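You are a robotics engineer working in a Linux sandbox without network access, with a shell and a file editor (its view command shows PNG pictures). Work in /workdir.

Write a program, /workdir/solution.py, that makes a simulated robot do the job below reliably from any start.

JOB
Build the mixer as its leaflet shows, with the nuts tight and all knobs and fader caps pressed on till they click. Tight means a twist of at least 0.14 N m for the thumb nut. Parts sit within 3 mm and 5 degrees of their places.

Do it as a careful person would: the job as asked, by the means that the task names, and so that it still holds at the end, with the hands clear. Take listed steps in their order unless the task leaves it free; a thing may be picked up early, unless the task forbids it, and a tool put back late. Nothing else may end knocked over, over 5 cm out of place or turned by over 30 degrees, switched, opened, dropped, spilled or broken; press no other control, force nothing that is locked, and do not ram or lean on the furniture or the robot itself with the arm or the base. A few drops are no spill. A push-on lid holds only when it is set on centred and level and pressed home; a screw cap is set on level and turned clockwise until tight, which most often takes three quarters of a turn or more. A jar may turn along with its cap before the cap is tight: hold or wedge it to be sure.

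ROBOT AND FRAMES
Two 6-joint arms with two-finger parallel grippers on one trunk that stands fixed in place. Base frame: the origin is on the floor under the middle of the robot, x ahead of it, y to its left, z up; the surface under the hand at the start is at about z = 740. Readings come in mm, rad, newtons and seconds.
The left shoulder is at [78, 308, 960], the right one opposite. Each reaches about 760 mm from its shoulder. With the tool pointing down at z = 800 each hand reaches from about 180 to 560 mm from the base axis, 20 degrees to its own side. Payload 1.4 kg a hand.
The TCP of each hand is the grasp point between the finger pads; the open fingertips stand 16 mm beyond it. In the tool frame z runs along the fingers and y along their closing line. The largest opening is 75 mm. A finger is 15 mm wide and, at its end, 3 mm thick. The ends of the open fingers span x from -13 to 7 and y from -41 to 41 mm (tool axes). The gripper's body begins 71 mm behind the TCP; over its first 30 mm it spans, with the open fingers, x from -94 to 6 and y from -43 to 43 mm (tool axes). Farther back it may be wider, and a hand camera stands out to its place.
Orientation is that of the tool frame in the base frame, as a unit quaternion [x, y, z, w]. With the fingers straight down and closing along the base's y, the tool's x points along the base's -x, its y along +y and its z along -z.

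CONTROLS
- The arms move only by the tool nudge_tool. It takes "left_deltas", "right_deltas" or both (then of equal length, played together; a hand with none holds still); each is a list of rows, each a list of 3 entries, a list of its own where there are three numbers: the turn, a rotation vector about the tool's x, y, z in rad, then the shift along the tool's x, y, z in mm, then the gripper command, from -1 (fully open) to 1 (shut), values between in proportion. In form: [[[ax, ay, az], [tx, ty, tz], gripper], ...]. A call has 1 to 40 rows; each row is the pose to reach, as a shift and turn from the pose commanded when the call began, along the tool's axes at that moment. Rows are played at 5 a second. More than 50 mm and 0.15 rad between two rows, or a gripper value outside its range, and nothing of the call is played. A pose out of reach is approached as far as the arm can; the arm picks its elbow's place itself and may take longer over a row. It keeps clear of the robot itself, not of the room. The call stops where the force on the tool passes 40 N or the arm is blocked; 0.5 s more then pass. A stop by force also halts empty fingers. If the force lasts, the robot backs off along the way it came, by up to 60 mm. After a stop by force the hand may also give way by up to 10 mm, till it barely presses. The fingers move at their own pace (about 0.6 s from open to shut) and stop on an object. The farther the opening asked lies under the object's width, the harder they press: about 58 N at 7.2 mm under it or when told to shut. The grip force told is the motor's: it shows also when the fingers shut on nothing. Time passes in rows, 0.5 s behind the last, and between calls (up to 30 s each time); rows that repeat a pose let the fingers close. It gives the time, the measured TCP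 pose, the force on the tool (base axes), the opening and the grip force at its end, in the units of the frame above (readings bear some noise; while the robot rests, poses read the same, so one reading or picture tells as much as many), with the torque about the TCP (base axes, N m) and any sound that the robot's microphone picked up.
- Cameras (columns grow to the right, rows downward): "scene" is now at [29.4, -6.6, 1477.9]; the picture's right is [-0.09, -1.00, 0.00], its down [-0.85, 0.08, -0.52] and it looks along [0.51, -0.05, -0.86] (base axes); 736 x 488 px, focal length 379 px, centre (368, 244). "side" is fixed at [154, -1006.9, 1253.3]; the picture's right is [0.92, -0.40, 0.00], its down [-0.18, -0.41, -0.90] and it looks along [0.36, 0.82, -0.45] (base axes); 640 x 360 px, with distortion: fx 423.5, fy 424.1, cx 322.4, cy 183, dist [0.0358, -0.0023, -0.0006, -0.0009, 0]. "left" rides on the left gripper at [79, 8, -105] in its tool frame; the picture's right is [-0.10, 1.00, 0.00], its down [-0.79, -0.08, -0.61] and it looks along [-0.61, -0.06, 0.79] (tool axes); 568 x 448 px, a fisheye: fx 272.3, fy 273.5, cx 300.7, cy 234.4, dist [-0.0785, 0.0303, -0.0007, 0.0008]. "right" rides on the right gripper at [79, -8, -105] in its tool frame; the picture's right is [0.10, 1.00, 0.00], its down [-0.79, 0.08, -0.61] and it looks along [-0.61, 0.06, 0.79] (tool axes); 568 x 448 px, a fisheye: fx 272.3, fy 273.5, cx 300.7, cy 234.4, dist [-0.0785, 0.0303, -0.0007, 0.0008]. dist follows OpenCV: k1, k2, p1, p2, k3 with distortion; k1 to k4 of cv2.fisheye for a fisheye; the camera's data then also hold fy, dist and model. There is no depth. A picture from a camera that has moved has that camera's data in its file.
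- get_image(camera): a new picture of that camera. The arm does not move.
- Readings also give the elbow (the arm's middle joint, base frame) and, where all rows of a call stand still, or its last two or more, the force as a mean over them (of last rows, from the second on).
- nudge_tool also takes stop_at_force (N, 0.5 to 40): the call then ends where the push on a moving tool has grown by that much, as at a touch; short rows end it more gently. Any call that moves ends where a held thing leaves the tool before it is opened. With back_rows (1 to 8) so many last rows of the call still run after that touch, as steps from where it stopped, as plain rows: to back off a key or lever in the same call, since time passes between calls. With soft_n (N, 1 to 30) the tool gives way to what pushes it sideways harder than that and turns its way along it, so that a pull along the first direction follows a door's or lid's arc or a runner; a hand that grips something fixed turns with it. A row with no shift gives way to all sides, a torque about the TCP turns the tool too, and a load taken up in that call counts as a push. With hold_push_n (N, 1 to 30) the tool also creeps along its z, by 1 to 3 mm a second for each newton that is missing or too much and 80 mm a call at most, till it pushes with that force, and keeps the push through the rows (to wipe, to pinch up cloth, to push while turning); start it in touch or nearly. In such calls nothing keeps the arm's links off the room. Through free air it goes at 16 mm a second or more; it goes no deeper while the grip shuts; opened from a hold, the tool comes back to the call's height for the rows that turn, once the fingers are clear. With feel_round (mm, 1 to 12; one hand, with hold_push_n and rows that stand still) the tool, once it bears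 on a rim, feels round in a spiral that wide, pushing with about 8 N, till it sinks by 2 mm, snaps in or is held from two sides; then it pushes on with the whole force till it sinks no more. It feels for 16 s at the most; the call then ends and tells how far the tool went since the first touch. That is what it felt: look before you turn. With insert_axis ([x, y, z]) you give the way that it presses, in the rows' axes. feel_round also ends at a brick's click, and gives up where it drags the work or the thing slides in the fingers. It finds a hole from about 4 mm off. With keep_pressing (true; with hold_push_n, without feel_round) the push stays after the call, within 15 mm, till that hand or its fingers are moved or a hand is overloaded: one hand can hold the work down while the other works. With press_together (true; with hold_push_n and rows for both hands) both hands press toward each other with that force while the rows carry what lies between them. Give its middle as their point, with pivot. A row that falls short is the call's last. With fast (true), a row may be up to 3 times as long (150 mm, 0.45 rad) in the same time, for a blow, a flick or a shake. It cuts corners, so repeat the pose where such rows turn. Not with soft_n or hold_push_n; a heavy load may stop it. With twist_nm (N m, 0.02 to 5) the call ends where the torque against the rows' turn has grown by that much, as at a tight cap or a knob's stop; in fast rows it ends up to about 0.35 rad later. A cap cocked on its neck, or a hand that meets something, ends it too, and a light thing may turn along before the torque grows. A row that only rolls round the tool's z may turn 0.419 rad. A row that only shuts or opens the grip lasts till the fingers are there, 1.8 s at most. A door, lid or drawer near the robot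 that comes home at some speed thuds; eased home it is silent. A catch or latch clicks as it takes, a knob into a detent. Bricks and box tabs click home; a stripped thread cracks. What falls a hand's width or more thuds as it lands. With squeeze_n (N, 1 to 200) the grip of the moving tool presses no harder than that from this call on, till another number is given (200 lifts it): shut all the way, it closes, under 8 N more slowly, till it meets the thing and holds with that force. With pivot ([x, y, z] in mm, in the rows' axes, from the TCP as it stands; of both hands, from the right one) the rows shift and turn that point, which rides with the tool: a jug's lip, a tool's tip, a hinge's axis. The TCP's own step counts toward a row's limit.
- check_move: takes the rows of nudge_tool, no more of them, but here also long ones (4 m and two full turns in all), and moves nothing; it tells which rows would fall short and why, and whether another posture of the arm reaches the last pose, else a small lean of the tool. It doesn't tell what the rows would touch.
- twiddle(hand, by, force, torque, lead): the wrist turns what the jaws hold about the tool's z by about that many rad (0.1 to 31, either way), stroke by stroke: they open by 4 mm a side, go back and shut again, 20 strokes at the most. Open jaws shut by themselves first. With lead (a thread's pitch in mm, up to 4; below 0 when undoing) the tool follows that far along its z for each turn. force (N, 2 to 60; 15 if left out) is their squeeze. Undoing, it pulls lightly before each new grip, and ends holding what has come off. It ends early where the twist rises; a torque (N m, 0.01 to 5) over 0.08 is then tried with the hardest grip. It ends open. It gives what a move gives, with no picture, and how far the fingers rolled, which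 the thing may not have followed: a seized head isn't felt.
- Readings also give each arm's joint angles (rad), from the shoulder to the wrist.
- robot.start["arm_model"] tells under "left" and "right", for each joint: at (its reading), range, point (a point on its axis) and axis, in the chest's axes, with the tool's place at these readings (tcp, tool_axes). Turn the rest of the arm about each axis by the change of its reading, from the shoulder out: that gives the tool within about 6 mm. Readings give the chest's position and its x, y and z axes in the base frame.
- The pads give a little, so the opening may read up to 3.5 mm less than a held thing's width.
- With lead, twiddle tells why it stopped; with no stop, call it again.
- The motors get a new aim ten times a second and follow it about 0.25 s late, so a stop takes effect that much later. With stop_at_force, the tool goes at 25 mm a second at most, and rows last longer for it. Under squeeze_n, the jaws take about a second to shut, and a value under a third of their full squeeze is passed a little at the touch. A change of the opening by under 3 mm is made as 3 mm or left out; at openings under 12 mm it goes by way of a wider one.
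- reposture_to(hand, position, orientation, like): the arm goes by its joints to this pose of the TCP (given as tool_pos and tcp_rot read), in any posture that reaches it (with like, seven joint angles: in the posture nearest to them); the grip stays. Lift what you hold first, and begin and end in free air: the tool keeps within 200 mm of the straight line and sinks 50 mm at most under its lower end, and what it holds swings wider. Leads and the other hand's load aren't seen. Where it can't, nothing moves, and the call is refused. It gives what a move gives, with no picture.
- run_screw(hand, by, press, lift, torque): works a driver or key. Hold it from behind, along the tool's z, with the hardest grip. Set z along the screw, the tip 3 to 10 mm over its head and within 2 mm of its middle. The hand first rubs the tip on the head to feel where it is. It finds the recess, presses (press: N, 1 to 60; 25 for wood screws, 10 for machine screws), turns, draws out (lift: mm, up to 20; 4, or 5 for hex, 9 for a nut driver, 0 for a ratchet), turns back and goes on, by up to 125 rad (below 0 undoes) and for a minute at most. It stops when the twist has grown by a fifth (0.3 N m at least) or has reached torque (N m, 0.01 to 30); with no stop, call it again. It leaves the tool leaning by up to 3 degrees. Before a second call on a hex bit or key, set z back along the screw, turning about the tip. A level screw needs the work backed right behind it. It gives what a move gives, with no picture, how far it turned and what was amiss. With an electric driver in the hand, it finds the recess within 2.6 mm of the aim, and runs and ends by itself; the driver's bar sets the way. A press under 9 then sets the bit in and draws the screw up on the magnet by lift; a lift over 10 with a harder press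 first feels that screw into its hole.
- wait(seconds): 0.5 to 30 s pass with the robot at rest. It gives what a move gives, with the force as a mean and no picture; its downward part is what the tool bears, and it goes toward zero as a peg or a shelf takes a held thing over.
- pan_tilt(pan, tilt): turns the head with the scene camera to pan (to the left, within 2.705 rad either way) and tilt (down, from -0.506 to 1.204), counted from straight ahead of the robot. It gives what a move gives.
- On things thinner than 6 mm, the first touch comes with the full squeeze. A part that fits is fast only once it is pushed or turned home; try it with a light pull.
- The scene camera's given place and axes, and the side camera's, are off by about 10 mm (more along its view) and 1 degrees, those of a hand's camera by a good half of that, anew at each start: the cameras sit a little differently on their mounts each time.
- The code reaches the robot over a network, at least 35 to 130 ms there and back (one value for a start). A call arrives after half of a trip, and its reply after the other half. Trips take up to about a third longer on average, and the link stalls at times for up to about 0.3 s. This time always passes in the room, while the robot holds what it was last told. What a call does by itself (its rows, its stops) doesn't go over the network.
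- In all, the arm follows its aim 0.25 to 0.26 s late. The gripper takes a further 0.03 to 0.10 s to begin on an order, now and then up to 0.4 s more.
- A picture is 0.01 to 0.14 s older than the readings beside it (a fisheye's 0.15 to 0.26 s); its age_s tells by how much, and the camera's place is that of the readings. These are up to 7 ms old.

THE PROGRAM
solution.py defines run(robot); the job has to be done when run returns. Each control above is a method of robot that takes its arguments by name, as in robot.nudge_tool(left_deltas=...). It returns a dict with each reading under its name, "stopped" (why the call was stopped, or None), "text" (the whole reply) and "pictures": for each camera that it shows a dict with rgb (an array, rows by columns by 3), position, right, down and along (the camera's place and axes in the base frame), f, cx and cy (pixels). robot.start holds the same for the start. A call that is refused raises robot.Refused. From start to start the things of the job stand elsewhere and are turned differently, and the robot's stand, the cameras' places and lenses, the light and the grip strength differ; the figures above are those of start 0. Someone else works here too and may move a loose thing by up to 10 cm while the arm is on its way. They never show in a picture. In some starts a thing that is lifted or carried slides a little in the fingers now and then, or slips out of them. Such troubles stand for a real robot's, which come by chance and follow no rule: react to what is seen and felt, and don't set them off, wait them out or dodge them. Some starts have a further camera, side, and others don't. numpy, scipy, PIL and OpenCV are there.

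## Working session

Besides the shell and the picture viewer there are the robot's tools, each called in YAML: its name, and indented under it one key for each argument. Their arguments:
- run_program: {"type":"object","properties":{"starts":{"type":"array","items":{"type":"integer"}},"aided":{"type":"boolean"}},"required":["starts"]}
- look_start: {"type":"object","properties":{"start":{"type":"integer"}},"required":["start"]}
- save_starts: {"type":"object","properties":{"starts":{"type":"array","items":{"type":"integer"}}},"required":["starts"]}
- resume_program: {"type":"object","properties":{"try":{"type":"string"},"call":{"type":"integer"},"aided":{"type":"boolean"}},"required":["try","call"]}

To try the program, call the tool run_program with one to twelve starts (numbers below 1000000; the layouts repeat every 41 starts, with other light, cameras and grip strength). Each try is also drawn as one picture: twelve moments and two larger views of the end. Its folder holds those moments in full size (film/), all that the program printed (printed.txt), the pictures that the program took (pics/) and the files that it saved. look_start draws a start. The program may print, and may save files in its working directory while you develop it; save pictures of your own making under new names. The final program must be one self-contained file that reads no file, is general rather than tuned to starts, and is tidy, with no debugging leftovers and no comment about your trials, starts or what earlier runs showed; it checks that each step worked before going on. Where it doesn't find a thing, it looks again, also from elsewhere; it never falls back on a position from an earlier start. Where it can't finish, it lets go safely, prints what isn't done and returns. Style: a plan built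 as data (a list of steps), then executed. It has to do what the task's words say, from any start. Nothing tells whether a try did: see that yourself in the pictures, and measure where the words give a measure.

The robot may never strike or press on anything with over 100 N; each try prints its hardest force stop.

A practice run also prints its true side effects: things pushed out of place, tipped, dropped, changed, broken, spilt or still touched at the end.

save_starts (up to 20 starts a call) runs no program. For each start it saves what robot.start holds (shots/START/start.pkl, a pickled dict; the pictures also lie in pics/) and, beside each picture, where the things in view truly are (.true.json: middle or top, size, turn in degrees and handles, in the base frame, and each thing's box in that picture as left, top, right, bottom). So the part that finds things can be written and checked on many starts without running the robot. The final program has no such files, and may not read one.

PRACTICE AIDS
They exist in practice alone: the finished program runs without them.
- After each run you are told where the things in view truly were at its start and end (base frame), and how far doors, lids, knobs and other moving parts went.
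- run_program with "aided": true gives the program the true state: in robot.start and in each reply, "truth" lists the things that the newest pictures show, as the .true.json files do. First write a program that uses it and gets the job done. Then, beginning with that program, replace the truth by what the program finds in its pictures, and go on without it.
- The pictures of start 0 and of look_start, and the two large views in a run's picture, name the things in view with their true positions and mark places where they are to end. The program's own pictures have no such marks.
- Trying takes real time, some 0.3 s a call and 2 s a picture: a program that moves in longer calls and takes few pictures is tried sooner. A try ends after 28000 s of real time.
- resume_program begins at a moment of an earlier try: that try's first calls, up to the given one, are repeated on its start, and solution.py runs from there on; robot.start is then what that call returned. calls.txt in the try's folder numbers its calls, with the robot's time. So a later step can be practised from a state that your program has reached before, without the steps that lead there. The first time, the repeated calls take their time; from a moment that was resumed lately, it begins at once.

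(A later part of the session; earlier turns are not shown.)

run_program:
  starts: [25,26,27,28,29,30,31,32]

```text
start 25: the program ran to its end; ended at 1997 s after 1027 calls; force stops 0; side effects: none; picture: runs/064_start25/film.png
truly, at the start (base frame, mm): mixer case middle [591.0, 13.0, 770.0], turned -92.0 degrees; channel card middle [638.0, 364.0, 776.0], turned -82.0 degrees; channel card middle [657.0, 234.0, 776.0], turned -82.0 degrees; channel card middle [644.0, 321.0, 776.0], turned -82.0 degrees; main card middle [651.0, 277.0, 776.0], turned -82.0 degrees; faceplate middle [629.0, -346.0, 758.0], turned -91.0 degrees; thumb nut middle [444.0, 171.0, 746.0], turned -123.0 degrees; thumb nut middle [436.0, 265.0, 746.0], turned -78.0 degrees; thumb nut middle [404.0, -219.0, 746.0], turned -55.0 degrees; thumb nut middle [461.0, -204.0, 746.0], turned -4.0 degrees; red knob middle [449.0, 223.0, 749.0], turned 4.0 degrees; red knob middle [460.0, 13.0, 749.0], turned -156.0 degrees; red knob middle [414.0, -177.0, 749.0], turned 152.0 degrees; blue knob middle [444.0, -56.0, 749.0], turned -72.0 degrees; blue knob middle [398.0, -21.0, 749.0], turned 12.0 degrees; blue knob middle [505.0, 305.0, 749.0], turned -54.0 degrees
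truly, at the end (base frame, mm): mixer case middle [442.0, -12.0, 770.0], turned -93.0 degrees; channel card middle [445.0, 57.0, 778.0], turned -93.0 degrees; channel card middle [440.0, -35.0, 778.0], turned -93.0 degrees; channel card middle [443.0, 11.0, 778.0], turned -93.0 degrees; main card middle [438.0, -81.0, 778.0], turned -93.0 degrees; faceplate middle [441.0, -12.0, 808.0], turned -93.0 degrees; thumb nut middle [524.0, 95.0, 799.0], turned -147.0 degrees; thumb nut middle [372.0, 103.0, 799.0], turned -75.0 degrees; thumb nut middle [360.0, -118.0, 799.0], turned -106.0 degrees; thumb nut middle [511.0, -127.0, 799.0], turned 5.0 degrees; red knob middle [495.0, 8.0, 803.0], turned -11.0 degrees; red knob middle [497.0, 54.0, 803.0], turned -5.0 degrees; red knob middle [492.0, -38.0, 803.0], turned 167.0 degrees; blue knob middle [454.0, -36.0, 803.0], turned -11.0 degrees; blue knob middle [459.0, 56.0, 803.0], turned 71.0 degrees; blue knob middle [457.0, 10.0, 803.0], turned -9.0 degrees
The mixer is built.

start 26: the program ran to its end; ended at 2161 s after 1148 calls; force stops 0; side effects: none; picture: runs/064_start26/film.png
truly, at the start (base frame, mm): mixer case middle [620.0, 64.0, 770.0], turned 80.0 degrees; channel card middle [595.0, 386.0, 776.0], turned -90.0 degrees; channel card middle [595.0, 254.0, 776.0], turned -90.0 degrees; channel card middle [595.0, 342.0, 776.0], turned -90.0 degrees; main card middle [595.0, 298.0, 776.0], turned -90.0 degrees; faceplate middle [673.0, -338.0, 758.0], turned 169.0 degrees; thumb nut middle [480.0, 278.0, 746.0], turned 38.0 degrees; thumb nut middle [499.0, 440.0, 746.0], turned -94.0 degrees; thumb nut middle [434.0, -230.0, 746.0], turned 12.0 degrees; thumb nut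 middle [378.0, -220.0, 746.0], turned 93.0 degrees; red knob middle [440.0, 390.0, 749.0], turned 141.0 degrees; red knob middle [369.0, 275.0, 749.0], turned -61.0 degrees; red knob middle [372.0, -158.0, 749.0], turned 168.0 degrees; blue knob middle [422.0, 233.0, 749.0], turned -148.0 degrees; blue knob middle [434.0, 51.0, 749.0], turned -75.0 degrees; blue knob middle [445.0, 170.0, 749.0], turned -166.0 degrees
truly, at the end (base frame, mm): mixer case middle [428.0, -25.0, 770.0], turned -93.0 degrees; channel card middle [432.0, 43.0, 778.0], turned -93.0 degrees; channel card middle [427.0, -48.0, 778.0], turned -93.0 degrees; channel card middle [429.0, -2.0, 778.0], turned -93.0 degrees; main card middle [425.0, -94.0, 778.0], turned -93.0 degrees; faceplate middle [428.0, -26.0, 808.0], turned -93.0 degrees; thumb nut middle [359.0, 90.0, 799.0], turned 12.0 degrees; thumb nut middle [511.0, 81.0, 799.0], turned -157.0 degrees; thumb nut middle [498.0, -141.0, 799.0], turned -19.0 degrees; thumb nut middle [346.0, -132.0, 799.0], turned 27.0 degrees; red knob middle [481.0, -5.0, 803.0], turned -160.0 degrees; red knob middle [484.0, 40.0, 803.0], turned -2.0 degrees; red knob middle [479.0, -51.0, 803.0], turned -88.0 degrees; blue knob middle [441.0, -49.0, 803.0], turned 60.0 degrees; blue knob middle [443.0, -3.0, 803.0], turned -150.0 degrees; blue knob middle [446.0, 42.0, 803.0], turned 149.0 degrees
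The mixer is built.

start 27: the program ran to its end; ended at 2498 s after 1351 calls; force stops 0; side effects: none; picture: runs/064_start27/film.png
truly, at the start (base frame, mm): mixer case middle [551.0, -65.0, 770.0], turned -90.0 degrees; channel card middle [594.0, 259.0, 776.0], turned -103.0 degrees; channel card middle [565.0, 131.0, 776.0], turned -103.0 degrees; channel card middle [584.0, 217.0, 776.0], turned -103.0 degrees; main card middle [575.0, 174.0, 776.0], turned -103.0 degrees; faceplate middle [528.0, -398.0, 758.0], turned -109.0 degrees; thumb nut middle [716.0, 313.0, 746.0], turned -73.0 degrees; thumb nut middle [373.0, 4.0, 746.0], turned -7.0 degrees; thumb nut middle [335.0, -380.0, 746.0], turned 18.0 degrees; thumb nut middle [346.0, -334.0, 746.0], turned 108.0 degrees; red knob middle [646.0, 354.0, 749.0], turned -116.0 degrees; red knob middle [616.0, 393.0, 749.0], turned -149.0 degrees; red knob middle [375.0, 65.0, 749.0], turned 139.0 degrees; blue knob middle [429.0, -6.0, 749.0], turned -81.0 degrees; blue knob middle [328.0, 57.0, 749.0], turned 46.0 degrees; blue knob middle [422.0, -106.0, 749.0], turned -32.0 degrees
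truly, at the end (base frame, mm): mixer case middle [415.0, -45.0, 770.0], turned -88.0 degrees; channel card middle [413.0, 24.0, 778.0], turned -88.0 degrees; channel card middle [416.0, -68.0, 778.0], turned -88.0 degrees; channel card middle [415.0, -22.0, 778.0], turned -88.0 degrees; main card middle [417.0, -114.0, 778.0], turned -88.0 degrees; faceplate middle [415.0, -45.0, 808.0], turned -88.0 degrees; thumb nut middle [495.0, -153.0, 799.0], turned -153.0 degrees; thumb nut middle [487.0, 69.0, 799.0], turned -18.0 degrees; thumb nut middle [335.0, 63.0, 799.0], turned 92.0 degrees; thumb nut middle [343.0, -159.0, 799.0], turned 34.0 degrees; red knob middle [330.0, -300.0, 748.0], turned 80.0 degrees; red knob middle [466.0, -20.0, 803.0], turned 166.0 degrees; red knob middle [465.0, 26.0, 803.0], turned -101.0 degrees; blue knob middle [308.0, 204.0, 749.0], turned 25.0 degrees; blue knob middle [384.0, 252.0, 749.0], turned 75.0 degrees; blue knob middle [322.0, -250.0, 749.0], turned -91.0 degrees
card of channel 1: the card slipped out of the left hand
card of channel 1: the card slipped out of the left hand
card of channel 1: the fingers missed the card
thumb nut 1: the nut part does not go over its pin
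red gain knob 3: the fingers missed the red
red gain knob 3: the red part is not where it was
red gain knob 3: the red part is not where it was
red gain knob 3: the red part is not where it was
red gain knob 3: the red part is not where it was
red gain knob 3: the red part is not where it was
red gain knob 3: the red part does not go over its pin
Not done: red gain knob 3, blue tone knob 1, blue tone knob 2, blue tone knob 3, black main knob, yellow knob, fader cap 1, fader cap 2, fader cap 3, last look

start 28: the program ran to its end; ended at 2113 s after 1111 calls; force stops 0; side effects: none; picture: runs/064_start28/film.png
truly, at the start (base frame, mm): mixer case middle [585.0, 0.0, 770.0], turned -92.0 degrees; channel card middle [564.0, 363.0, 776.0], turned -74.0 degrees; channel card middle [600.0, 236.0, 776.0], turned -74.0 degrees; channel card middle [576.0, 320.0, 776.0], turned -74.0 degrees; main card middle [588.0, 278.0, 776.0], turned -74.0 degrees; faceplate middle [766.0, -314.0, 758.0], turned 174.0 degrees; thumb nut middle [428.0, 120.0, 746.0], turned -105.0 degrees; thumb nut middle [385.0, 433.0, 746.0], turned -64.0 degrees; thumb nut middle [413.0, -64.0, 746.0], turned -130.0 degrees; thumb nut middle [369.0, -78.0, 746.0], turned -51.0 degrees; red knob middle [401.0, -24.0, 749.0], turned 86.0 degrees; red knob middle [649.0, 469.0, 749.0], turned -133.0 degrees; red knob middle [561.0, -187.0, 749.0], turned -159.0 degrees; blue knob middle [405.0, 22.0, 749.0], turned -99.0 degrees; blue knob middle [392.0, -247.0, 749.0], turned -84.0 degrees; blue knob middle [461.0, 1.0, 749.0], turned -165.0 degrees
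truly, at the end (base frame, mm): mixer case middle [434.0, 3.0, 770.0], turned -90.0 degrees; channel card middle [434.0, 72.0, 778.0], turned -90.0 degrees; channel card middle [434.0, -20.0, 778.0], turned -90.0 degrees; channel card middle [434.0, 27.0, 778.0], turned -90.0 degrees; main card middle [435.0, -66.0, 778.0], turned -90.0 degrees; faceplate middle [434.0, 3.0, 808.0], turned -90.0 degrees; thumb nut middle [358.0, 114.0, 799.0], turned -74.0 degrees; thumb nut middle [510.0, 114.0, 799.0], turned -107.0 degrees; thumb nut middle [359.0, -108.0, 799.0], turned -57.0 degrees; thumb nut middle [511.0, -108.0, 799.0], turned -51.0 degrees; red knob middle [486.0, 27.0, 803.0], turned 85.0 degrees; red knob middle [486.0, -20.0, 803.0], turned -178.0 degrees; red knob middle [486.0, 72.0, 803.0], turned -129.0 degrees; blue knob middle [448.0, 27.0, 803.0], turned -25.0 degrees; blue knob middle [448.0, -20.0, 803.0], turned -130.0 degrees; blue knob middle [448.0, 72.0, 803.0], turned -75.0 degrees
The mixer is built.

start 29: the program ran to its end; ended at 2271 s after 1193 calls; force stops 0; side effects: none; picture: runs/064_start29/film.png
truly, at the start (base frame, mm): mixer case middle [590.0, -55.0, 770.0], turned -90.0 degrees; channel card middle [571.0, 286.0, 776.0], turned -86.0 degrees; channel card middle [581.0, 154.0, 776.0], turned -86.0 degrees; channel card middle [575.0, 242.0, 776.0], turned -86.0 degrees; main card middle [578.0, 198.0, 776.0], turned -86.0 degrees; faceplate middle [590.0, -434.0, 758.0], turned -26.0 degrees; thumb nut middle [528.0, 346.0, 746.0], turned 68.0 degrees; thumb nut middle [487.0, 377.0, 746.0], turned -113.0 degrees; thumb nut middle [506.0, -222.0, 746.0], turned -97.0 degrees; red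 knob middle [440.0, 233.0, 749.0], turned -120.0 degrees; red knob middle [436.0, -131.0, 749.0], turned -9.0 degrees; red knob middle [372.0, -186.0, 749.0], turned -169.0 degrees; blue knob middle [384.0, 212.0, 749.0], turned -143.0 degrees; blue knob middle [415.0, 8.0, 749.0], turned -150.0 degrees; blue knob middle [391.0, 105.0, 749.0], turned 11.0 degrees; yellow knob middle [381.0, -145.0, 749.0], turned -169.0 degrees
truly, at the end (base frame, mm): mixer case middle [438.0, -39.0, 770.0], turned -88.0 degrees; channel card middle [435.0, 30.0, 778.0], turned -88.0 degrees; channel card middle [438.0, -62.0, 778.0], turned -88.0 degrees; channel card middle [437.0, -15.0, 778.0], turned -88.0 degrees; main card middle [440.0, -108.0, 778.0], turned -88.0 degrees; faceplate middle [438.0, -38.0, 808.0], turned -88.0 degrees; thumb nut middle [510.0, 75.0, 799.0], turned 45.0 degrees; thumb nut middle [365.0, -152.0, 799.0], turned -177.0 degrees; thumb nut middle [358.0, 70.0, 799.0], turned 29.0 degrees; thumb nut middle [517.0, -147.0, 799.0], turned 178.0 degrees; red knob middle [487.0, 31.0, 803.0], turned -135.0 degrees; red knob middle [490.0, -60.0, 803.0], turned -99.0 degrees; red knob middle [489.0, -14.0, 803.0], turned 100.0 degrees; blue knob middle [449.0, 30.0, 803.0], turned 112.0 degrees; blue knob middle [452.0, -61.0, 803.0], turned 179.0 degrees; blue knob middle [451.0, -15.0, 803.0], turned -109.0 degrees
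thumb nut 4: no nut part is to be seen
black main knob: no black part is to be seen
black main knob: no black part is to be seen
The mixer is built.

start 30: the program ran to its end; ended at 629 s after 394 calls; force stops 0; side effects: none; picture: runs/064_start30/film.png
truly, at the start (base frame, mm): mixer case middle [617.0, -65.0, 770.0], turned -91.0 degrees; channel card middle [586.0, 271.0, 776.0], turned -74.0 degrees; channel card middle [623.0, 144.0, 776.0], turned -74.0 degrees; channel card middle [598.0, 229.0, 776.0], turned -74.0 degrees; main card middle [611.0, 186.0, 776.0], turned -74.0 degrees; faceplate middle [618.0, -414.0, 758.0], turned 71.0 degrees; thumb nut middle [473.0, 35.0, 746.0], turned -149.0 degrees; thumb nut middle [422.0, 116.0, 746.0], turned 153.0 degrees; thumb nut middle [461.0, -102.0, 746.0], turned -161.0 degrees; thumb nut middle [441.0, -205.0, 746.0], turned -138.0 degrees; red knob middle [475.0, 118.0, 749.0], turned 2.0 degrees; red knob middle [463.0, 197.0, 749.0], turned 94.0 degrees; red knob middle [518.0, -235.0, 749.0], turned 61.0 degrees; blue knob middle [409.0, 214.0, 749.0], turned 121.0 degrees; blue knob middle [446.0, -357.0, 749.0], turned 126.0 degrees; blue knob middle [467.0, 290.0, 749.0], turned 141.0 degrees
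truly, at the end (base frame, mm): mixer case middle [435.0, -33.0, 770.0], turned -93.0 degrees; channel card middle [439.0, 35.0, 778.0], turned -93.0 degrees; channel card middle [605.0, 88.0, 768.0], turned 167.0 degrees; channel card middle [437.0, -10.0, 778.0], turned -93.0 degrees; main card middle [610.0, 189.0, 776.0], turned -73.0 degrees; faceplate middle [618.0, -414.0, 758.0], turned 71.0 degrees; thumb nut middle [425.0, 162.0, 746.0], turned -59.0 degrees; thumb nut middle [364.0, 251.0, 746.0], turned 169.0 degrees; thumb nut middle [360.0, -464.0, 746.0], turned 138.0 degrees; thumb nut middle [463.0, -256.0, 746.0], turned -156.0 degrees; red knob middle [366.0, 162.0, 749.0], turned 2.0 degrees; red knob middle [463.0, 197.0, 749.0], turned 94.0 degrees; red knob middle [518.0, -235.0, 749.0], turned 61.0 degrees; blue knob middle [409.0, 214.0, 749.0], turned 121.0 degrees; blue knob middle [446.0, -357.0, 749.0], turned 126.0 degrees; blue knob middle [467.0, 290.0, 749.0], turned 141.0 degrees
card of channel 1: the card slipped out of the left hand
card of channel 3: the card slipped out of the left hand
card of channel 3: there is no room for the case
card of channel 3: there is no room for the case
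card of channel 3: there is no room for the case
card of channel 3: there is no room for the case
card of channel 3: there is no room for the case
card of channel 3: there is no room for the case
Not done: card of channel 3, main card, faceplate, thumb nut 1, thumb nut 2, thumb nut 3, thumb nut 4, red gain knob 1, red gain knob 2, red gain knob 3, blue tone knob 1, blue tone knob 2, blue tone knob 3, black main knob, yellow knob, fader cap 1, fader cap 2, fader cap 3, last look

start 31: the program ran to its end; ended at 2037 s after 1017 calls; force stops 0; side effects: none; picture: runs/064_start31/film.png
truly, at the start (base frame, mm): mixer case middle [577.0, 19.0, 770.0], turned -85.0 degrees; channel card middle [533.0, 352.0, 776.0], turned -75.0 degrees; channel card middle [566.0, 225.0, 776.0], turned -75.0 degrees; channel card middle [544.0, 310.0, 776.0], turned -75.0 degrees; main card middle [555.0, 267.0, 776.0], turned -75.0 degrees; faceplate middle [554.0, -425.0, 758.0], turned 63.0 degrees; thumb nut middle [381.0, 153.0, 746.0], turned -173.0 degrees; thumb nut middle [424.0, -122.0, 746.0], turned 44.0 degrees; thumb nut middle [432.0, -231.0, 746.0], turned 103.0 degrees; thumb nut middle [364.0, -432.0, 746.0], turned -82.0 degrees; red knob middle [398.0, 190.0, 749.0], turned -3.0 degrees; red knob middle [347.0, 277.0, 749.0], turned -97.0 degrees; red knob middle [374.0, -83.0, 749.0], turned -19.0 degrees; blue knob middle [352.0, 211.0, 749.0], turned -43.0 degrees; blue knob middle [443.0, 133.0, 749.0], turned -77.0 degrees; blue knob middle [438.0, -7.0, 749.0], turned -162.0 degrees
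truly, at the end (base frame, mm): mixer case middle [407.0, 5.0, 770.0], turned -89.0 degrees; channel card middle [405.0, 74.0, 778.0], turned -88.0 degrees; channel card middle [407.0, -17.0, 778.0], turned -89.0 degrees; channel card middle [406.0, 28.0, 778.0], turned -89.0 degrees; main card middle [409.0, -63.0, 778.0], turned -88.0 degrees; faceplate middle [407.0, 6.0, 808.0], turned -89.0 degrees; thumb nut middle [328.0, 114.0, 799.0], turned -164.0 degrees; thumb nut middle [480.0, 118.0, 799.0], turned 87.0 degrees; thumb nut middle [333.0, -107.0, 799.0], turned 170.0 degrees; thumb nut middle [485.0, -104.0, 799.0], turned -64.0 degrees; red knob middle [457.0, 76.0, 803.0], turned 32.0 degrees; red knob middle [458.0, 30.0, 803.0], turned 139.0 degrees; red knob middle [459.0, -16.0, 803.0], turned 71.0 degrees; blue knob middle [419.0, 75.0, 803.0], turned -58.0 degrees; blue knob middle [420.0, 29.0, 803.0], turned 42.0 degrees; blue knob middle [421.0, -17.0, 803.0], turned -164.0 degrees
The mixer is built.

start 32: the program ran to its end; ended at 1961 s after 991 calls; force stops 0; side effects: none; picture: runs/064_start32/film.png
truly, at the start (base frame, mm): mixer case middle [534.0, 107.0, 770.0], turned -88.0 degrees; channel card middle [542.0, 425.0, 776.0], turned -93.0 degrees; channel card middle [535.0, 294.0, 776.0], turned -93.0 degrees; channel card middle [540.0, 382.0, 776.0], turned -93.0 degrees; main card middle [538.0, 338.0, 776.0], turned -93.0 degrees; faceplate middle [601.0, -244.0, 758.0], turned 88.0 degrees; thumb nut middle [427.0, 538.0, 746.0], turned -113.0 degrees; thumb nut middle [399.0, 437.0, 746.0], turned 98.0 degrees; thumb nut middle [398.0, -317.0, 746.0], turned -69.0 degrees; thumb nut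 middle [398.0, -171.0, 746.0], turned 5.0 degrees; red knob middle [346.0, 310.0, 749.0], turned 94.0 degrees; red knob middle [338.0, 365.0, 749.0], turned -132.0 degrees; red knob middle [359.0, 184.0, 749.0], turned 78.0 degrees; blue knob middle [399.0, 237.0, 749.0], turned 121.0 degrees; blue knob middle [399.0, -23.0, 749.0], turned -63.0 degrees; blue knob middle [343.0, 231.0, 749.0], turned 108.0 degrees
truly, at the end (base frame, mm): mixer case middle [407.0, 10.0, 770.0], turned -88.0 degrees; channel card middle [404.0, 79.0, 778.0], turned -88.0 degrees; channel card middle [408.0, -13.0, 778.0], turned -88.0 degrees; channel card middle [407.0, 33.0, 778.0], turned -88.0 degrees; main card middle [410.0, -59.0, 778.0], turned -88.0 degrees; faceplate middle [408.0, 11.0, 808.0], turned -88.0 degrees; thumb nut middle [327.0, 118.0, 799.0], turned -167.0 degrees; thumb nut middle [479.0, 124.0, 799.0], turned 32.0 degrees; thumb nut middle [336.0, -104.0, 799.0], turned 33.0 degrees; thumb nut middle [488.0, -98.0, 799.0], turned 56.0 degrees; red knob middle [456.0, 81.0, 803.0], turned 98.0 degrees; red knob middle [459.0, 35.0, 803.0], turned -99.0 degrees; red knob middle [460.0, -11.0, 803.0], turned -51.0 degrees; blue knob middle [421.0, 34.0, 803.0], turned 153.0 degrees; blue knob middle [422.0, -12.0, 803.0], turned -61.0 degrees; blue knob middle [418.0, 79.0, 803.0], turned 95.0 degrees
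The mixer is built.
```

```bash
cd /workdir; ls runs/064_start27 | head; head -5 runs/064_start27/calls.txt | cut -c1-200; wc -l runs/064_start27/calls.txt; grep -n -i 'stop\|left the' runs/064_start27/calls.txt | grep -v 'torque' | cut -c1-200 | head -20
```

```text
calls.txt
film
film.png
pics
printed.txt
solution.py
1 2.7 s nudge_tool
2 5.7 s nudge_tool
3 5.8 s get_image
4 5.9 s get_image
5 8.0 s nudge_tool
1351 runs/064_start27/calls.txt
```

View /workdir/runs/064_start30/film.png

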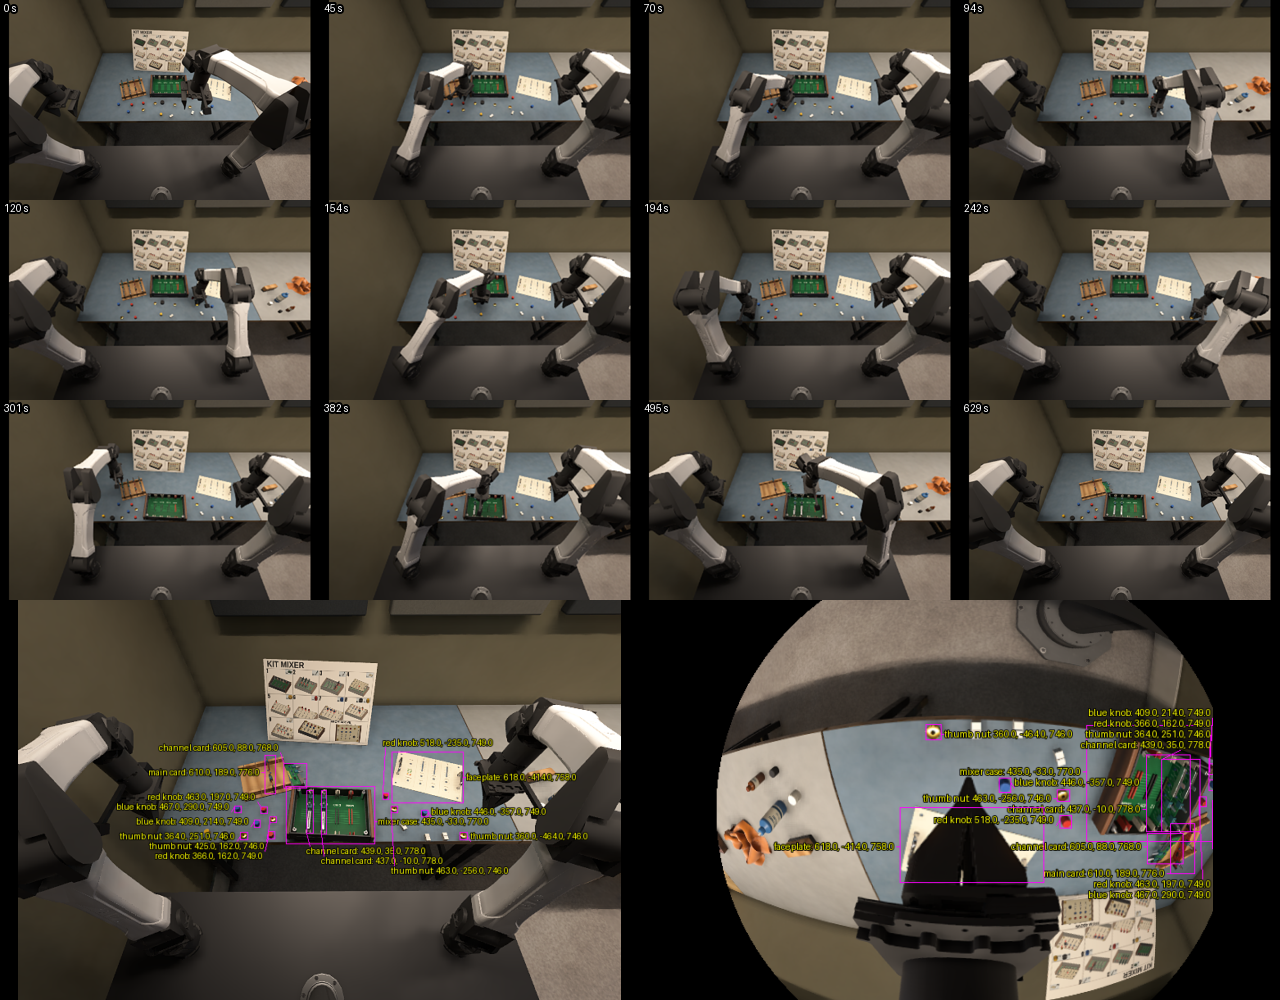

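```bash
cd /workdir; wc -l src/*.py; cat src/j_plan.py; cat src/h_work.py
```

```text
   160 src/a_geometry.py
   263 src/b_vision.py
   145 src/c_models.py
   296 src/d_rig.py
   190 src/e_views.py
   300 src/f_bench.py
   442 src/g_planning.py
   385 src/h_work.py
   244 src/i_parts.py
    48 src/j_plan.py
  2473 total


# ---------------------------------------------------------------- the plan

# The wrists' favourite roll in each attempt at a step, so that no two attempts are alike.
ROLLS = (0.0, 0.8, -0.8, 0.4, -0.4, 1.2, -1.2)
CHANNELS = COLUMNS[:3]


def make_plan():
    """The leaflet's steps: what each is called, the method that does it and that method's arguments."""
    return [
        ("case in front of the robot", Assembly.place_case),
        *[(f"card of channel {k + 1}", Assembly.fit_card, k) for k in range(3)],
        ("main card", Assembly.fit_card, 3),
        ("faceplate", Assembly.fit_plate),
        *[(f"thumb nut {k + 1}", Assembly.fit_nut, Seat("nut", x, y)) for k, (x, y) in enumerate(STUDS)],
        *[(f"red gain knob {k + 1}", Assembly.fit_knob, Seat("red", x, GAIN_ROW)) for k, x in enumerate(CHANNELS)],
        *[(f"blue tone knob {k + 1}", Assembly.fit_knob, Seat("blue", x, TONE_ROW)) for k, x in enumerate(CHANNELS)],
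        ("black main knob", Assembly.fit_knob, Seat("black", COLUMNS[3], MAIN_ROW)),
        ("yellow knob", Assembly.fit_knob, Seat("yellow", COLUMNS[3], GAIN_ROW)),
        *[(f"fader cap {k + 1}", Assembly.fit_knob, Seat("cap", x, FADER_ROW)) for k, x in enumerate(CHANNELS)],
        ("last look", Assembly.inspect),
    ]


def carry_out(work, title, action, *arguments):
    """Does one step; after a setback it frees the hands, looks round again and has another go."""
    for attempt, work.rig.favourite_roll in enumerate(ROLLS):
        try:
            if attempt or work.bench.table is None:
                work.free_hands()
                work.bench.survey()
            action(work, *arguments)
            return True
        except work.rig.setbacks as trouble:
            print(f"{title}: {trouble}")
    return False


def run(robot):
    work, plan = Assembly(robot), make_plan()
    for done, step in enumerate(plan):
        if not carry_out(work, *step):
            work.give_up()
            print("Not done:", ", ".join(title for title, *_ in plan[done:]))
            return
    print("The mixer is built.")
# ---------------------------------------------------------------- handling the large things

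class Handling:
    """Takes, carries and sets down things, always by what the hand's camera shows just before."""

    def __init__(self, robot):
        self.rig = Rig(robot)
        self.bench = Bench(self.rig)
        self.planner = Planner(self.bench)
        for arm in self.rig.arms:
            arm.find_fingers(Picture(robot.start["pictures"][arm.name]))

    def park(self, arm):
        goal = outlook(arm, *PARKING)
        if norm(gap_between(arm.pose, goal)[3:]) > 40:
            arm.travel(goal)

    def carry(self, arm, goal):
        arm.follow(self.planner.low_way(arm, goal), step=20)

    def hover(self, arm, thing, place, height, within=1.0, width=None):
        """Brings a hand, or what it holds, over a place on a large thing; gives the thing's pose as seen from there."""
        def over(T, height):
            return backed(T @ place @ (inv(arm.load.pose) if arm.load else np.eye(4)), height)

        if arm.load and arm.load.kind in PART_MODELS:
            self.carry(arm, arm.within_reach(over(self.bench.place(thing), height + 10)))
        else:
            arm.travel(arm.raised(over(self.bench.place(thing), 0)), width)
        for _ in range(6):
            view = View(arm)
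            seen = self.bench.sight(view, thing)
            if arm.load:
                self.refit(view, thing, seen, arm.load.pose)
            goal = over(seen, height)
            miss = gap_between(arm.pose, goal)
            if norm(miss[3:]) < within + 1 and norm(miss[:3]) < (4 if thing == "card" else 1.5) * DEG:
                return seen
            if ease(goal, arm.side) < -0.15:
                raise Trouble(f"the {thing} is out of reach")
            if norm(miss[3:5]) > 12:
                arm.travel(goal)
            arm.settle(goal, within, 1 * DEG, 3, known=norm(miss[3:5]) > 12)
        raise Trouble(f"the hand does not come to rest over the {thing}")

    def refit(self, view, thing, seen, guess):
        """Measures how a card or part sits in the fingers. A part's height is taken from the guess."""
        arm, load = view.arm, view.arm.load
        spread = (0.05, 0.01, 0.01, 1, 4, 4) if load.kind == "card" else (0.01, 0.01, 0.02, 3, 3, 0.2)
        behind = [view.fingers, (self.bench.model(thing) + GROUND, inv(view.camera) @ seen)]
        fits = []
        for y, z in itertools.product((0, -6, 6), (0, -7, -14, 7)) if load.kind == "card" else [(0, 0)]:
            fits.append(Fit(view.picture, load.solids, arm.tool_in_camera @ guess @ shift(0, y, z), spread, behind,
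                            reaches=(8, 5, 3, 2, 2), spacing=2.0))
            if fits[-1].quality > 0.54:
                break
        fit = max(fits, key=lambda fit: fit.quality)
        load.pose = inv(arm.tool_in_camera) @ fit.pose if fit.quality > 0.42 else guess

    def close_on(self, arm, load):
        arm.grip(0)
        if not load.least < arm.opening < load.most:
            raise Trouble(f"the fingers missed the {load.kind}")
        arm.load = load

    def let_go(self, arm, width, height=CRUISE):
        arm.relax()
        arm.load = None
        arm.grip(width)
        arm.rise(height)

    def look_for(self, arm, part, goal, width):
        """Brings a loose part's pose up to date from over a hand's goal, or else from beside it."""
        bench, before = self.bench, part.pose
        out = part.place - ARM_BASE[:2] * [1, arm.side]
        plain = pose(about_z(np.arctan2(out[1], out[0])), before[:3, 3]) @ hand_pose((-40, 0, 95), 0, 30 * DEG)
        for look in (shift(z=45) @ goal, shift(-20, 50, 85) @ goal, shift(-20, -50, 85) @ goal, plain):
            arm.travel(arm.within_reach(look), width)
            view = View(arm)
            if part.on_mixer:
                on_case = inv(bench.place("case")) @ part.pose
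                part.pose = levelled(bench.sight(view, "case") @ on_case)
            else:
                bench.notice(view)
            found = view.find_part(part.kind, part.pose)
            if found is not None:
                yaw = wrap(yaw_of(found) - yaw_of(before), np.pi) if part.kind == "cap" else 0.0
                part.pose = pose(about_z(yaw_of(before) + yaw), found[:3, 3])
                return
        raise Trouble(f"the {part.kind} part is not where it was")

    def pick(self, part, transfer):
        """Takes a loose part off the table or the faceplate."""
        arm = transfer.arm
        self.park(self.rig.other(arm))
        self.look_for(arm, part, part.pose @ transfer.take, transfer.opening)
        over = arm.within_reach(shift(z=17) @ part.pose @ transfer.take)
        arm.move(arm.raised(over, arm.pose[2, 3] - TABLE), over)
        arm.settle(over, 1.5, 1.5 * DEG, 3, known=True)
        arm.lower(part.pose @ transfer.take)
        widths = transfer.width - 4.5, transfer.width + 3
        self.close_on(arm, Load(part.kind, PART_MODELS[part.kind], transfer.leave, *widths))
        self.bench.parts.remove(part)

    def set_down(self, arm, spot):
        """Stands the part in a hand on the table or the faceplate, if the spot is still free."""
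        goal, kind = spot @ inv(arm.load.pose), arm.load.kind
        over = arm.within_reach(shift(z=34) @ goal)
        self.carry(arm, over)
        arm.settle(over, 2, 1 * DEG, 3, known=True)
        if any(norm(part.pose[:3, 3] - spot[:3, 3]) < 28 for part in self.bench.notice(View(arm))):
            raise Trouble(f"the spot for the {kind} part is taken")
        arm.lower(shift(z=5) @ goal)
        arm.move(shift(z=-3) @ goal, step=3)
        self.let_go(arm, arm.opening + 14)
        self.bench.parts.append(Part(kind, spot))

    def draw_in(self, part):
        """Slides a part that no hand can take closer to the robot."""
        arm, poses = self.planner.rake(part, self.rig.arms)
        self.park(self.rig.other(arm))
        self.look_for(arm, part, poses[0], 0)
        arm, poses = self.planner.rake(part, [arm])
        arm.travel(arm.within_reach(shift(z=25) @ poses[0]))
        arm.settle(shift(z=10) @ poses[0], 2, 1 * DEG, 4)
        for depth in range(6, 26, 3):  # so far out the arm is soft, and this is a light push
            arm.move(shift(z=-depth) @ poses[0], step=3, rest=3)
            sunk = gap_between(arm.pose, poses[0])[5]
            if sunk > 7 or depth - sunk > 14:
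                break
        arm.move(*shift(z=-depth) @ poses, step=5, rest=2)
        self.let_go(arm, 0)
        self.park(arm)
        self.bench.survey()

    def clear(self, path, half, berth):
        """Moves the loose parts away that a large thing's path would come nearer to than berth."""
        for _ in range(24):
            options = []
            for part in self.planner.in_the_way(path, half, berth):
                spots = self.planner.spots(part, lambda places: outside(path, half, places).min(0) > berth + 14)
                transfers = ((self.planner.transfer(part, spot, 8), spot) for spot in spots[:120:3])
                options += itertools.islice(((t, spot, part) for t, spot in transfers if np.isfinite(t.cost)), 1)
                if options:
                    break
            if not options:
                return
            transfer, spot, part = options[0]
            self.pick(part, transfer)
            self.set_down(transfer.arm, spot)

    def place_case(self):
        """Draws the case within easy reach of both hands, its faders' side towards the robot."""
        for _ in range(8):
            path = self.planner.case_way()
            if path is None:
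                return
            self.clear(path, CASE_HALF, CASE_BERTH)
            self.drag_case(path)
        raise Trouble("the case does not get to its place")

    def drag_case(self, path):
        tracks, arms = self.planner.case_grips(path), self.rig.arms
        self.rig.move({arm: [arm.raised(arm.pose), arm.raised(tracks[arm][0])] for arm in arms}, 22)
        for arm in arms:
            hold = inv(path[0]) @ tracks[arm][0]
            goal = self.hover(arm, "case", hold, 14, 1.5) @ hold
            if norm(gap_between(goal, tracks[arm][0])[3:]) > 20:
                raise Trouble("the case has been moved")
            arm.lower(goal)
            tracks[arm] = shift(*gap_between(tracks[arm][0], goal)[3:] + 5 * UP) @ tracks[arm]
        self.rig.play({arm: [arm.aim] * 3 for arm in arms}, 0, squeeze_n=200)
        if not all(1.5 < arm.opening < 12 for arm in arms):
            raise Trouble("the fingers missed the case")
        stopped = self.rig.drag(tracks)
        self.rig.move({arm: [shift(z=tracks[arm][0, 2, 3] - 5 - arm.pose[2, 3]) @ arm.pose] for arm in arms}, step=5)
        self.rig.play({arm: [arm.aim] * 3 for arm in arms}, 22)
        reached = norm(tracks[arms[0]][:, :3, 3] - arms[0].pose[:3, 3], axis=1).argmin()
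        self.rig.move({arm: [arm.within_reach(shift(z=22) @ arm.pose), arm.raised(arm.pose)] for arm in arms}, step=20)
        self.rig.calibration.put("case", path[reached])
        for arm in arms:
            self.bench.sight(View(arm), "case")
        if stopped:
            raise Trouble("the case stuck on its way")

    def fit_card(self, column):
        """Moves a card from the rack, or from wherever it has fallen, into its slot in the case."""
        bench, seat = self.bench, shift(COLUMNS[column], 0, CASE_FLOOR)
        if column in bench.carded:
            return self.check_card(self.rig.left, column)
        self.place_case()
        end = bench.place("case") @ seat
        arm = self.draw_card(column == 3, end) if bench.stray is None else self.recover_card(end)
        self.slide_in(arm, seat)
        bench.carded.add(column)
        self.check_card(arm, column)

    def draw_card(self, main, end):
        """Takes the next card out of the rack; gives the arm that holds it."""
        bench = self.bench
        slot = MAIN_SLOT if main else min(bench.racked - {MAIN_SLOT})
        start = shift(RACK_SLOTS[slot], 0, RACK_FLOOR)
        arm, hold = self.planner.card_grip(main, bench.place("rack") @ start, end)
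        self.park(self.rig.other(arm))
        goal = self.hover(arm, "rack", start @ hold, 44, width=26) @ start @ hold
        arm.lower(goal)
        self.close_on(arm, Load("card", card_model(main), hold, *CARD_WIDTHS[main]))
        bench.racked.remove(slot)
        self.lift_card(arm, goal)
        return arm

    def lift_card(self, arm, goal):
        arm.move(shift(z=30) @ goal, arm.within_reach(shift(z=65) @ goal), step=12)

    def recover_card(self, end):
        """Takes up a stray card, in several moves if need be, until an arm holds it by its faces; gives that arm."""
        bench, main = self.bench, self.bench.main_is_out
        for _ in range(6):
            arm, hold, rest = self.planner.stray_leg(end)
            height, opening, widths = (44, 22, CARD_WIDTHS[main]) if rest is None else (25, PIN_OPENING, (1, 10.5))
            self.park(self.rig.other(arm))
            goal = self.hover(arm, "card", hold, height, 2.0, opening) @ hold
            arm.lower(goal)
            self.close_on(arm, Load("card", card_model(main), hold, *widths))
            bench.stray = None
            self.lift_card(arm, goal)
            if rest is None:
                return arm
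            self.rest_card(arm, rest)
        raise Trouble("the card cannot be stood up")

    def rest_card(self, arm, rest):
        """Stands or lays the card in a hand on the table."""
        load = arm.load
        arm.follow(arm.way_to(shift(z=25) @ rest @ inv(load.pose), 170))
        for _ in range(2):
            arm.settle(shift(z=25) @ rest @ inv(load.pose), 2, 0.7 * DEG, 4)
            view = View(arm)
            fit = locate(view.picture, stray_model(self.bench.main_is_out), view.held[0][1],
                         (0.05, 0.05, 0.05, 3, 3, 3), [view.fingers, (GROUND, inv(view.camera) @ on_table(0, 0))], 15)
            if fit.quality > 0.8 * FAIR_FIT["card"]:
                load.pose = inv(arm.tool_in_camera) @ fit.pose
        goal = rest @ inv(load.pose)
        arm.lower(shift(z=6) @ goal)
        arm.move(shift(z=-3) @ goal, step=3)
        self.let_go(arm, arm.opening + 12)
        self.bench.stray = rest

    def slide_in(self, arm, seat):
        """Lowers the card in a hand into a slot of the case, presses it home and lets go."""
        for _ in range(4):
            goal = self.hover(arm, "case", seat, 42, 0.8) @ seat @ inv(arm.load.pose)
            arm.move(goal, step=5)
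            if gap_between(goal, arm.pose)[5] < 8:
                arm.move(shift(z=-10) @ goal, step=3, rest=2)
                if gap_between(goal, arm.pose)[5] < 2.5:
                    return self.let_go(arm, 26)
            arm.relax()
            arm.move(arm.within_reach(shift(z=62) @ goal), step=12)
        raise Trouble("the card does not go into its slot")

    def look_at_case(self, arm, anew=False):
        """A view of the case from over it, and the case's pose in that camera's frame."""
        case = self.bench.place("case")
        if anew or outside(case, CASE_HALF, arm.pose[:2, 3])[0] > 25:
            self.park(self.rig.other(arm))
            post = case @ hand_pose((-20 * arm.side, -20, 150), (90 - 30 * arm.side) * DEG, 8 * DEG)
            arm.travel(arm.within_reach(post))
        view = View(arm)
        return view, inv(view.camera) @ self.bench.sight(view, "case")

    def check_card(self, arm, column):
        view, case = self.look_at_case(arm)
        seat = case @ shift(COLUMNS[column], 0, CASE_FLOOR)
        others = self.bench.model("case", without=column)
        fit = Fit(view.picture, card_model(column == 3), seat, (0.02, 0.03, 0.02, 3, 3, 3),
                  [view.fingers, (others, case)], reaches=(6, 4, 2.5, 2), spacing=2.5)
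        if fit.quality < 0.45 or norm(untwist(inv(seat) @ fit.pose)[3:]) > 4:
            self.bench.carded.remove(column)
            raise Trouble("the card does not sit in its slot")

    def fit_plate(self):
        """Brings the faceplate within reach, in several moves if need be, and lays it on the case."""
        bench, arm = self.bench, None
        for _ in range(7):
            if bench.closed:
                return self.check_plate(self.rig.left if arm is None else self.rig.other(arm))
            flat = bench.propped is None
            if flat:
                self.place_case()
            arm = self.rig.left if bench.place("plate")[1, 3] > bench.place("case")[1, 3] else self.rig.right
            hold, path, height = self.planner.plate_leg(arm)
            if flat and height == OVER_CASE:
                self.lay_plate(arm, hold, path)
            else:
                self.clear(path[-1:] if height else path, PLATE_HALF, PLATE_BERTH)
                self.park(self.rig.other(arm))
                self.take_plate(arm, hold, path[0], height)
                self.carry_plate(arm, path, height)
                self.leave_plate(arm, path[-1])
                if not flat:
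                    bench.survey()
        raise Trouble("the faceplate does not get onto the case")

    def take_plate(self, arm, hold, expected, height):
        seen = self.hover(arm, "plate", hold, 36, 1.5, 28)
        if norm(gap_between(seen, expected)[3:5]) > 20:
            raise Trouble("the faceplate has been moved")
        arm.lower(seen @ hold)
        self.close_on(arm, Load("plate", plate_model(), hold, 3, 14))
        self.bench.propped = None
        if height:
            arm.move(arm.within_reach(shift(z=OVER_PARTS) @ seen @ hold), step=10)
            view = View(arm)
            fit = locate(view.picture, plate_model(), view.held[0][1], (0.1, 0.1, 0.1, 10, 10, 10), [view.fingers], 25)
            held = inv(arm.tool_in_camera) @ fit.pose
            if fit.quality < 0.6 or (arm.pose @ held)[2, 3] < TABLE + 15:
                raise Trouble("the faceplate does not hang in the fingers")
            arm.load.pose = held

    def carry_plate(self, arm, path, height):
        goals = [arm.within_reach(shift(z=height) @ T @ inv(arm.load.pose)) for T in path]
        if height:
            arm.settle(goals[0], 5, 1 * DEG, 3)
        if arm.move(*goals, step=20, rest=3)["stopped"] if height else self.rig.drag({arm: goals}):
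            raise Trouble("the faceplate met something")

    def leave_plate(self, arm, place):
        arm.move(shift(z=-3) @ place @ inv(arm.load.pose), step=6, rest=2)
        self.rig.calibration.put("plate", arm.pose @ arm.load.pose)
        self.let_go(arm, 28)
        self.bench.sight(View(arm), "plate")

    def lay_plate(self, arm, hold, path):
        """One hand lays the faceplate over the shafts and studs while the other one's camera watches."""
        bench, watcher = self.bench, self.rig.other(arm)
        self.park(arm)
        post = bench.place("case") @ hand_pose((-120 * watcher.side, -40, 178), 90 * DEG, 20 * DEG)
        watcher.travel(watcher.within_reach(post), FULL_OPENING)
        self.take_plate(arm, hold, path[0], OVER_CASE)
        case = bench.sight(View(watcher), "case")
        if norm(gap_between(case, path[-1])[3:5]) > 20:
            raise Trouble("the case has been moved")
        self.carry_plate(arm, path, OVER_CASE)

        def watch():
            view = View(watcher)
            guess = inv(view.camera) @ arm.pose @ arm.load.pose
            fit = locate(view.picture, plate_model(), guess, LOOSE, [view.fingers], 25)
            if fit.quality < 0.55:
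                raise Trouble("the faceplate is not to be seen over the case")
            arm.load.pose = inv(arm.pose) @ view.camera @ fit.pose
            return inv(case) @ view.camera @ fit.pose

        def goal(height):
            return case @ shift(z=height) @ inv(arm.load.pose)

        corners = np.array([(x, y, 0) for x, y in STUDS])
        watch()
        for _ in range(3):
            for _ in range(5):
                arm.settle(goal(SHAFT_TOP + 5), 0.6, 0.3 * DEG, 4)
                off = apply(watch(), corners) - corners - (SHAFT_TOP + 5) * UP
                if norm(off[:, :2], axis=1).max() < 1.1 and abs(off[:, 2]).max() < 3:
                    break
            for height in (STUD_TOP + 3, PLATE_FOOT + 4, PLATE_FOOT - 5):
                arm.move(goal(height), step=3, rest=2)
                if apply(watch(), corners)[:, 2].max() > max(height + 7, PLATE_FOOT + 3):
                    break
            else:
                self.let_go(arm, 28)
                bench.closed = True
                return
            arm.move(goal(SHAFT_TOP + 10), step=5)
            watch()
        raise Trouble("the faceplate does not go over the shafts")

    def check_plate(self, arm):
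        view, case = self.look_at_case(arm)
        seat = case @ shift(z=PLATE_FOOT)
        fit = Fit(view.picture, plate_model(), seat, LOOSE, [view.fingers])
        if fit.quality < 0.6 or norm(untwist(inv(seat) @ fit.pose)[3:]) > 3:
            raise Trouble("the faceplate does not lie flat on the case")
```

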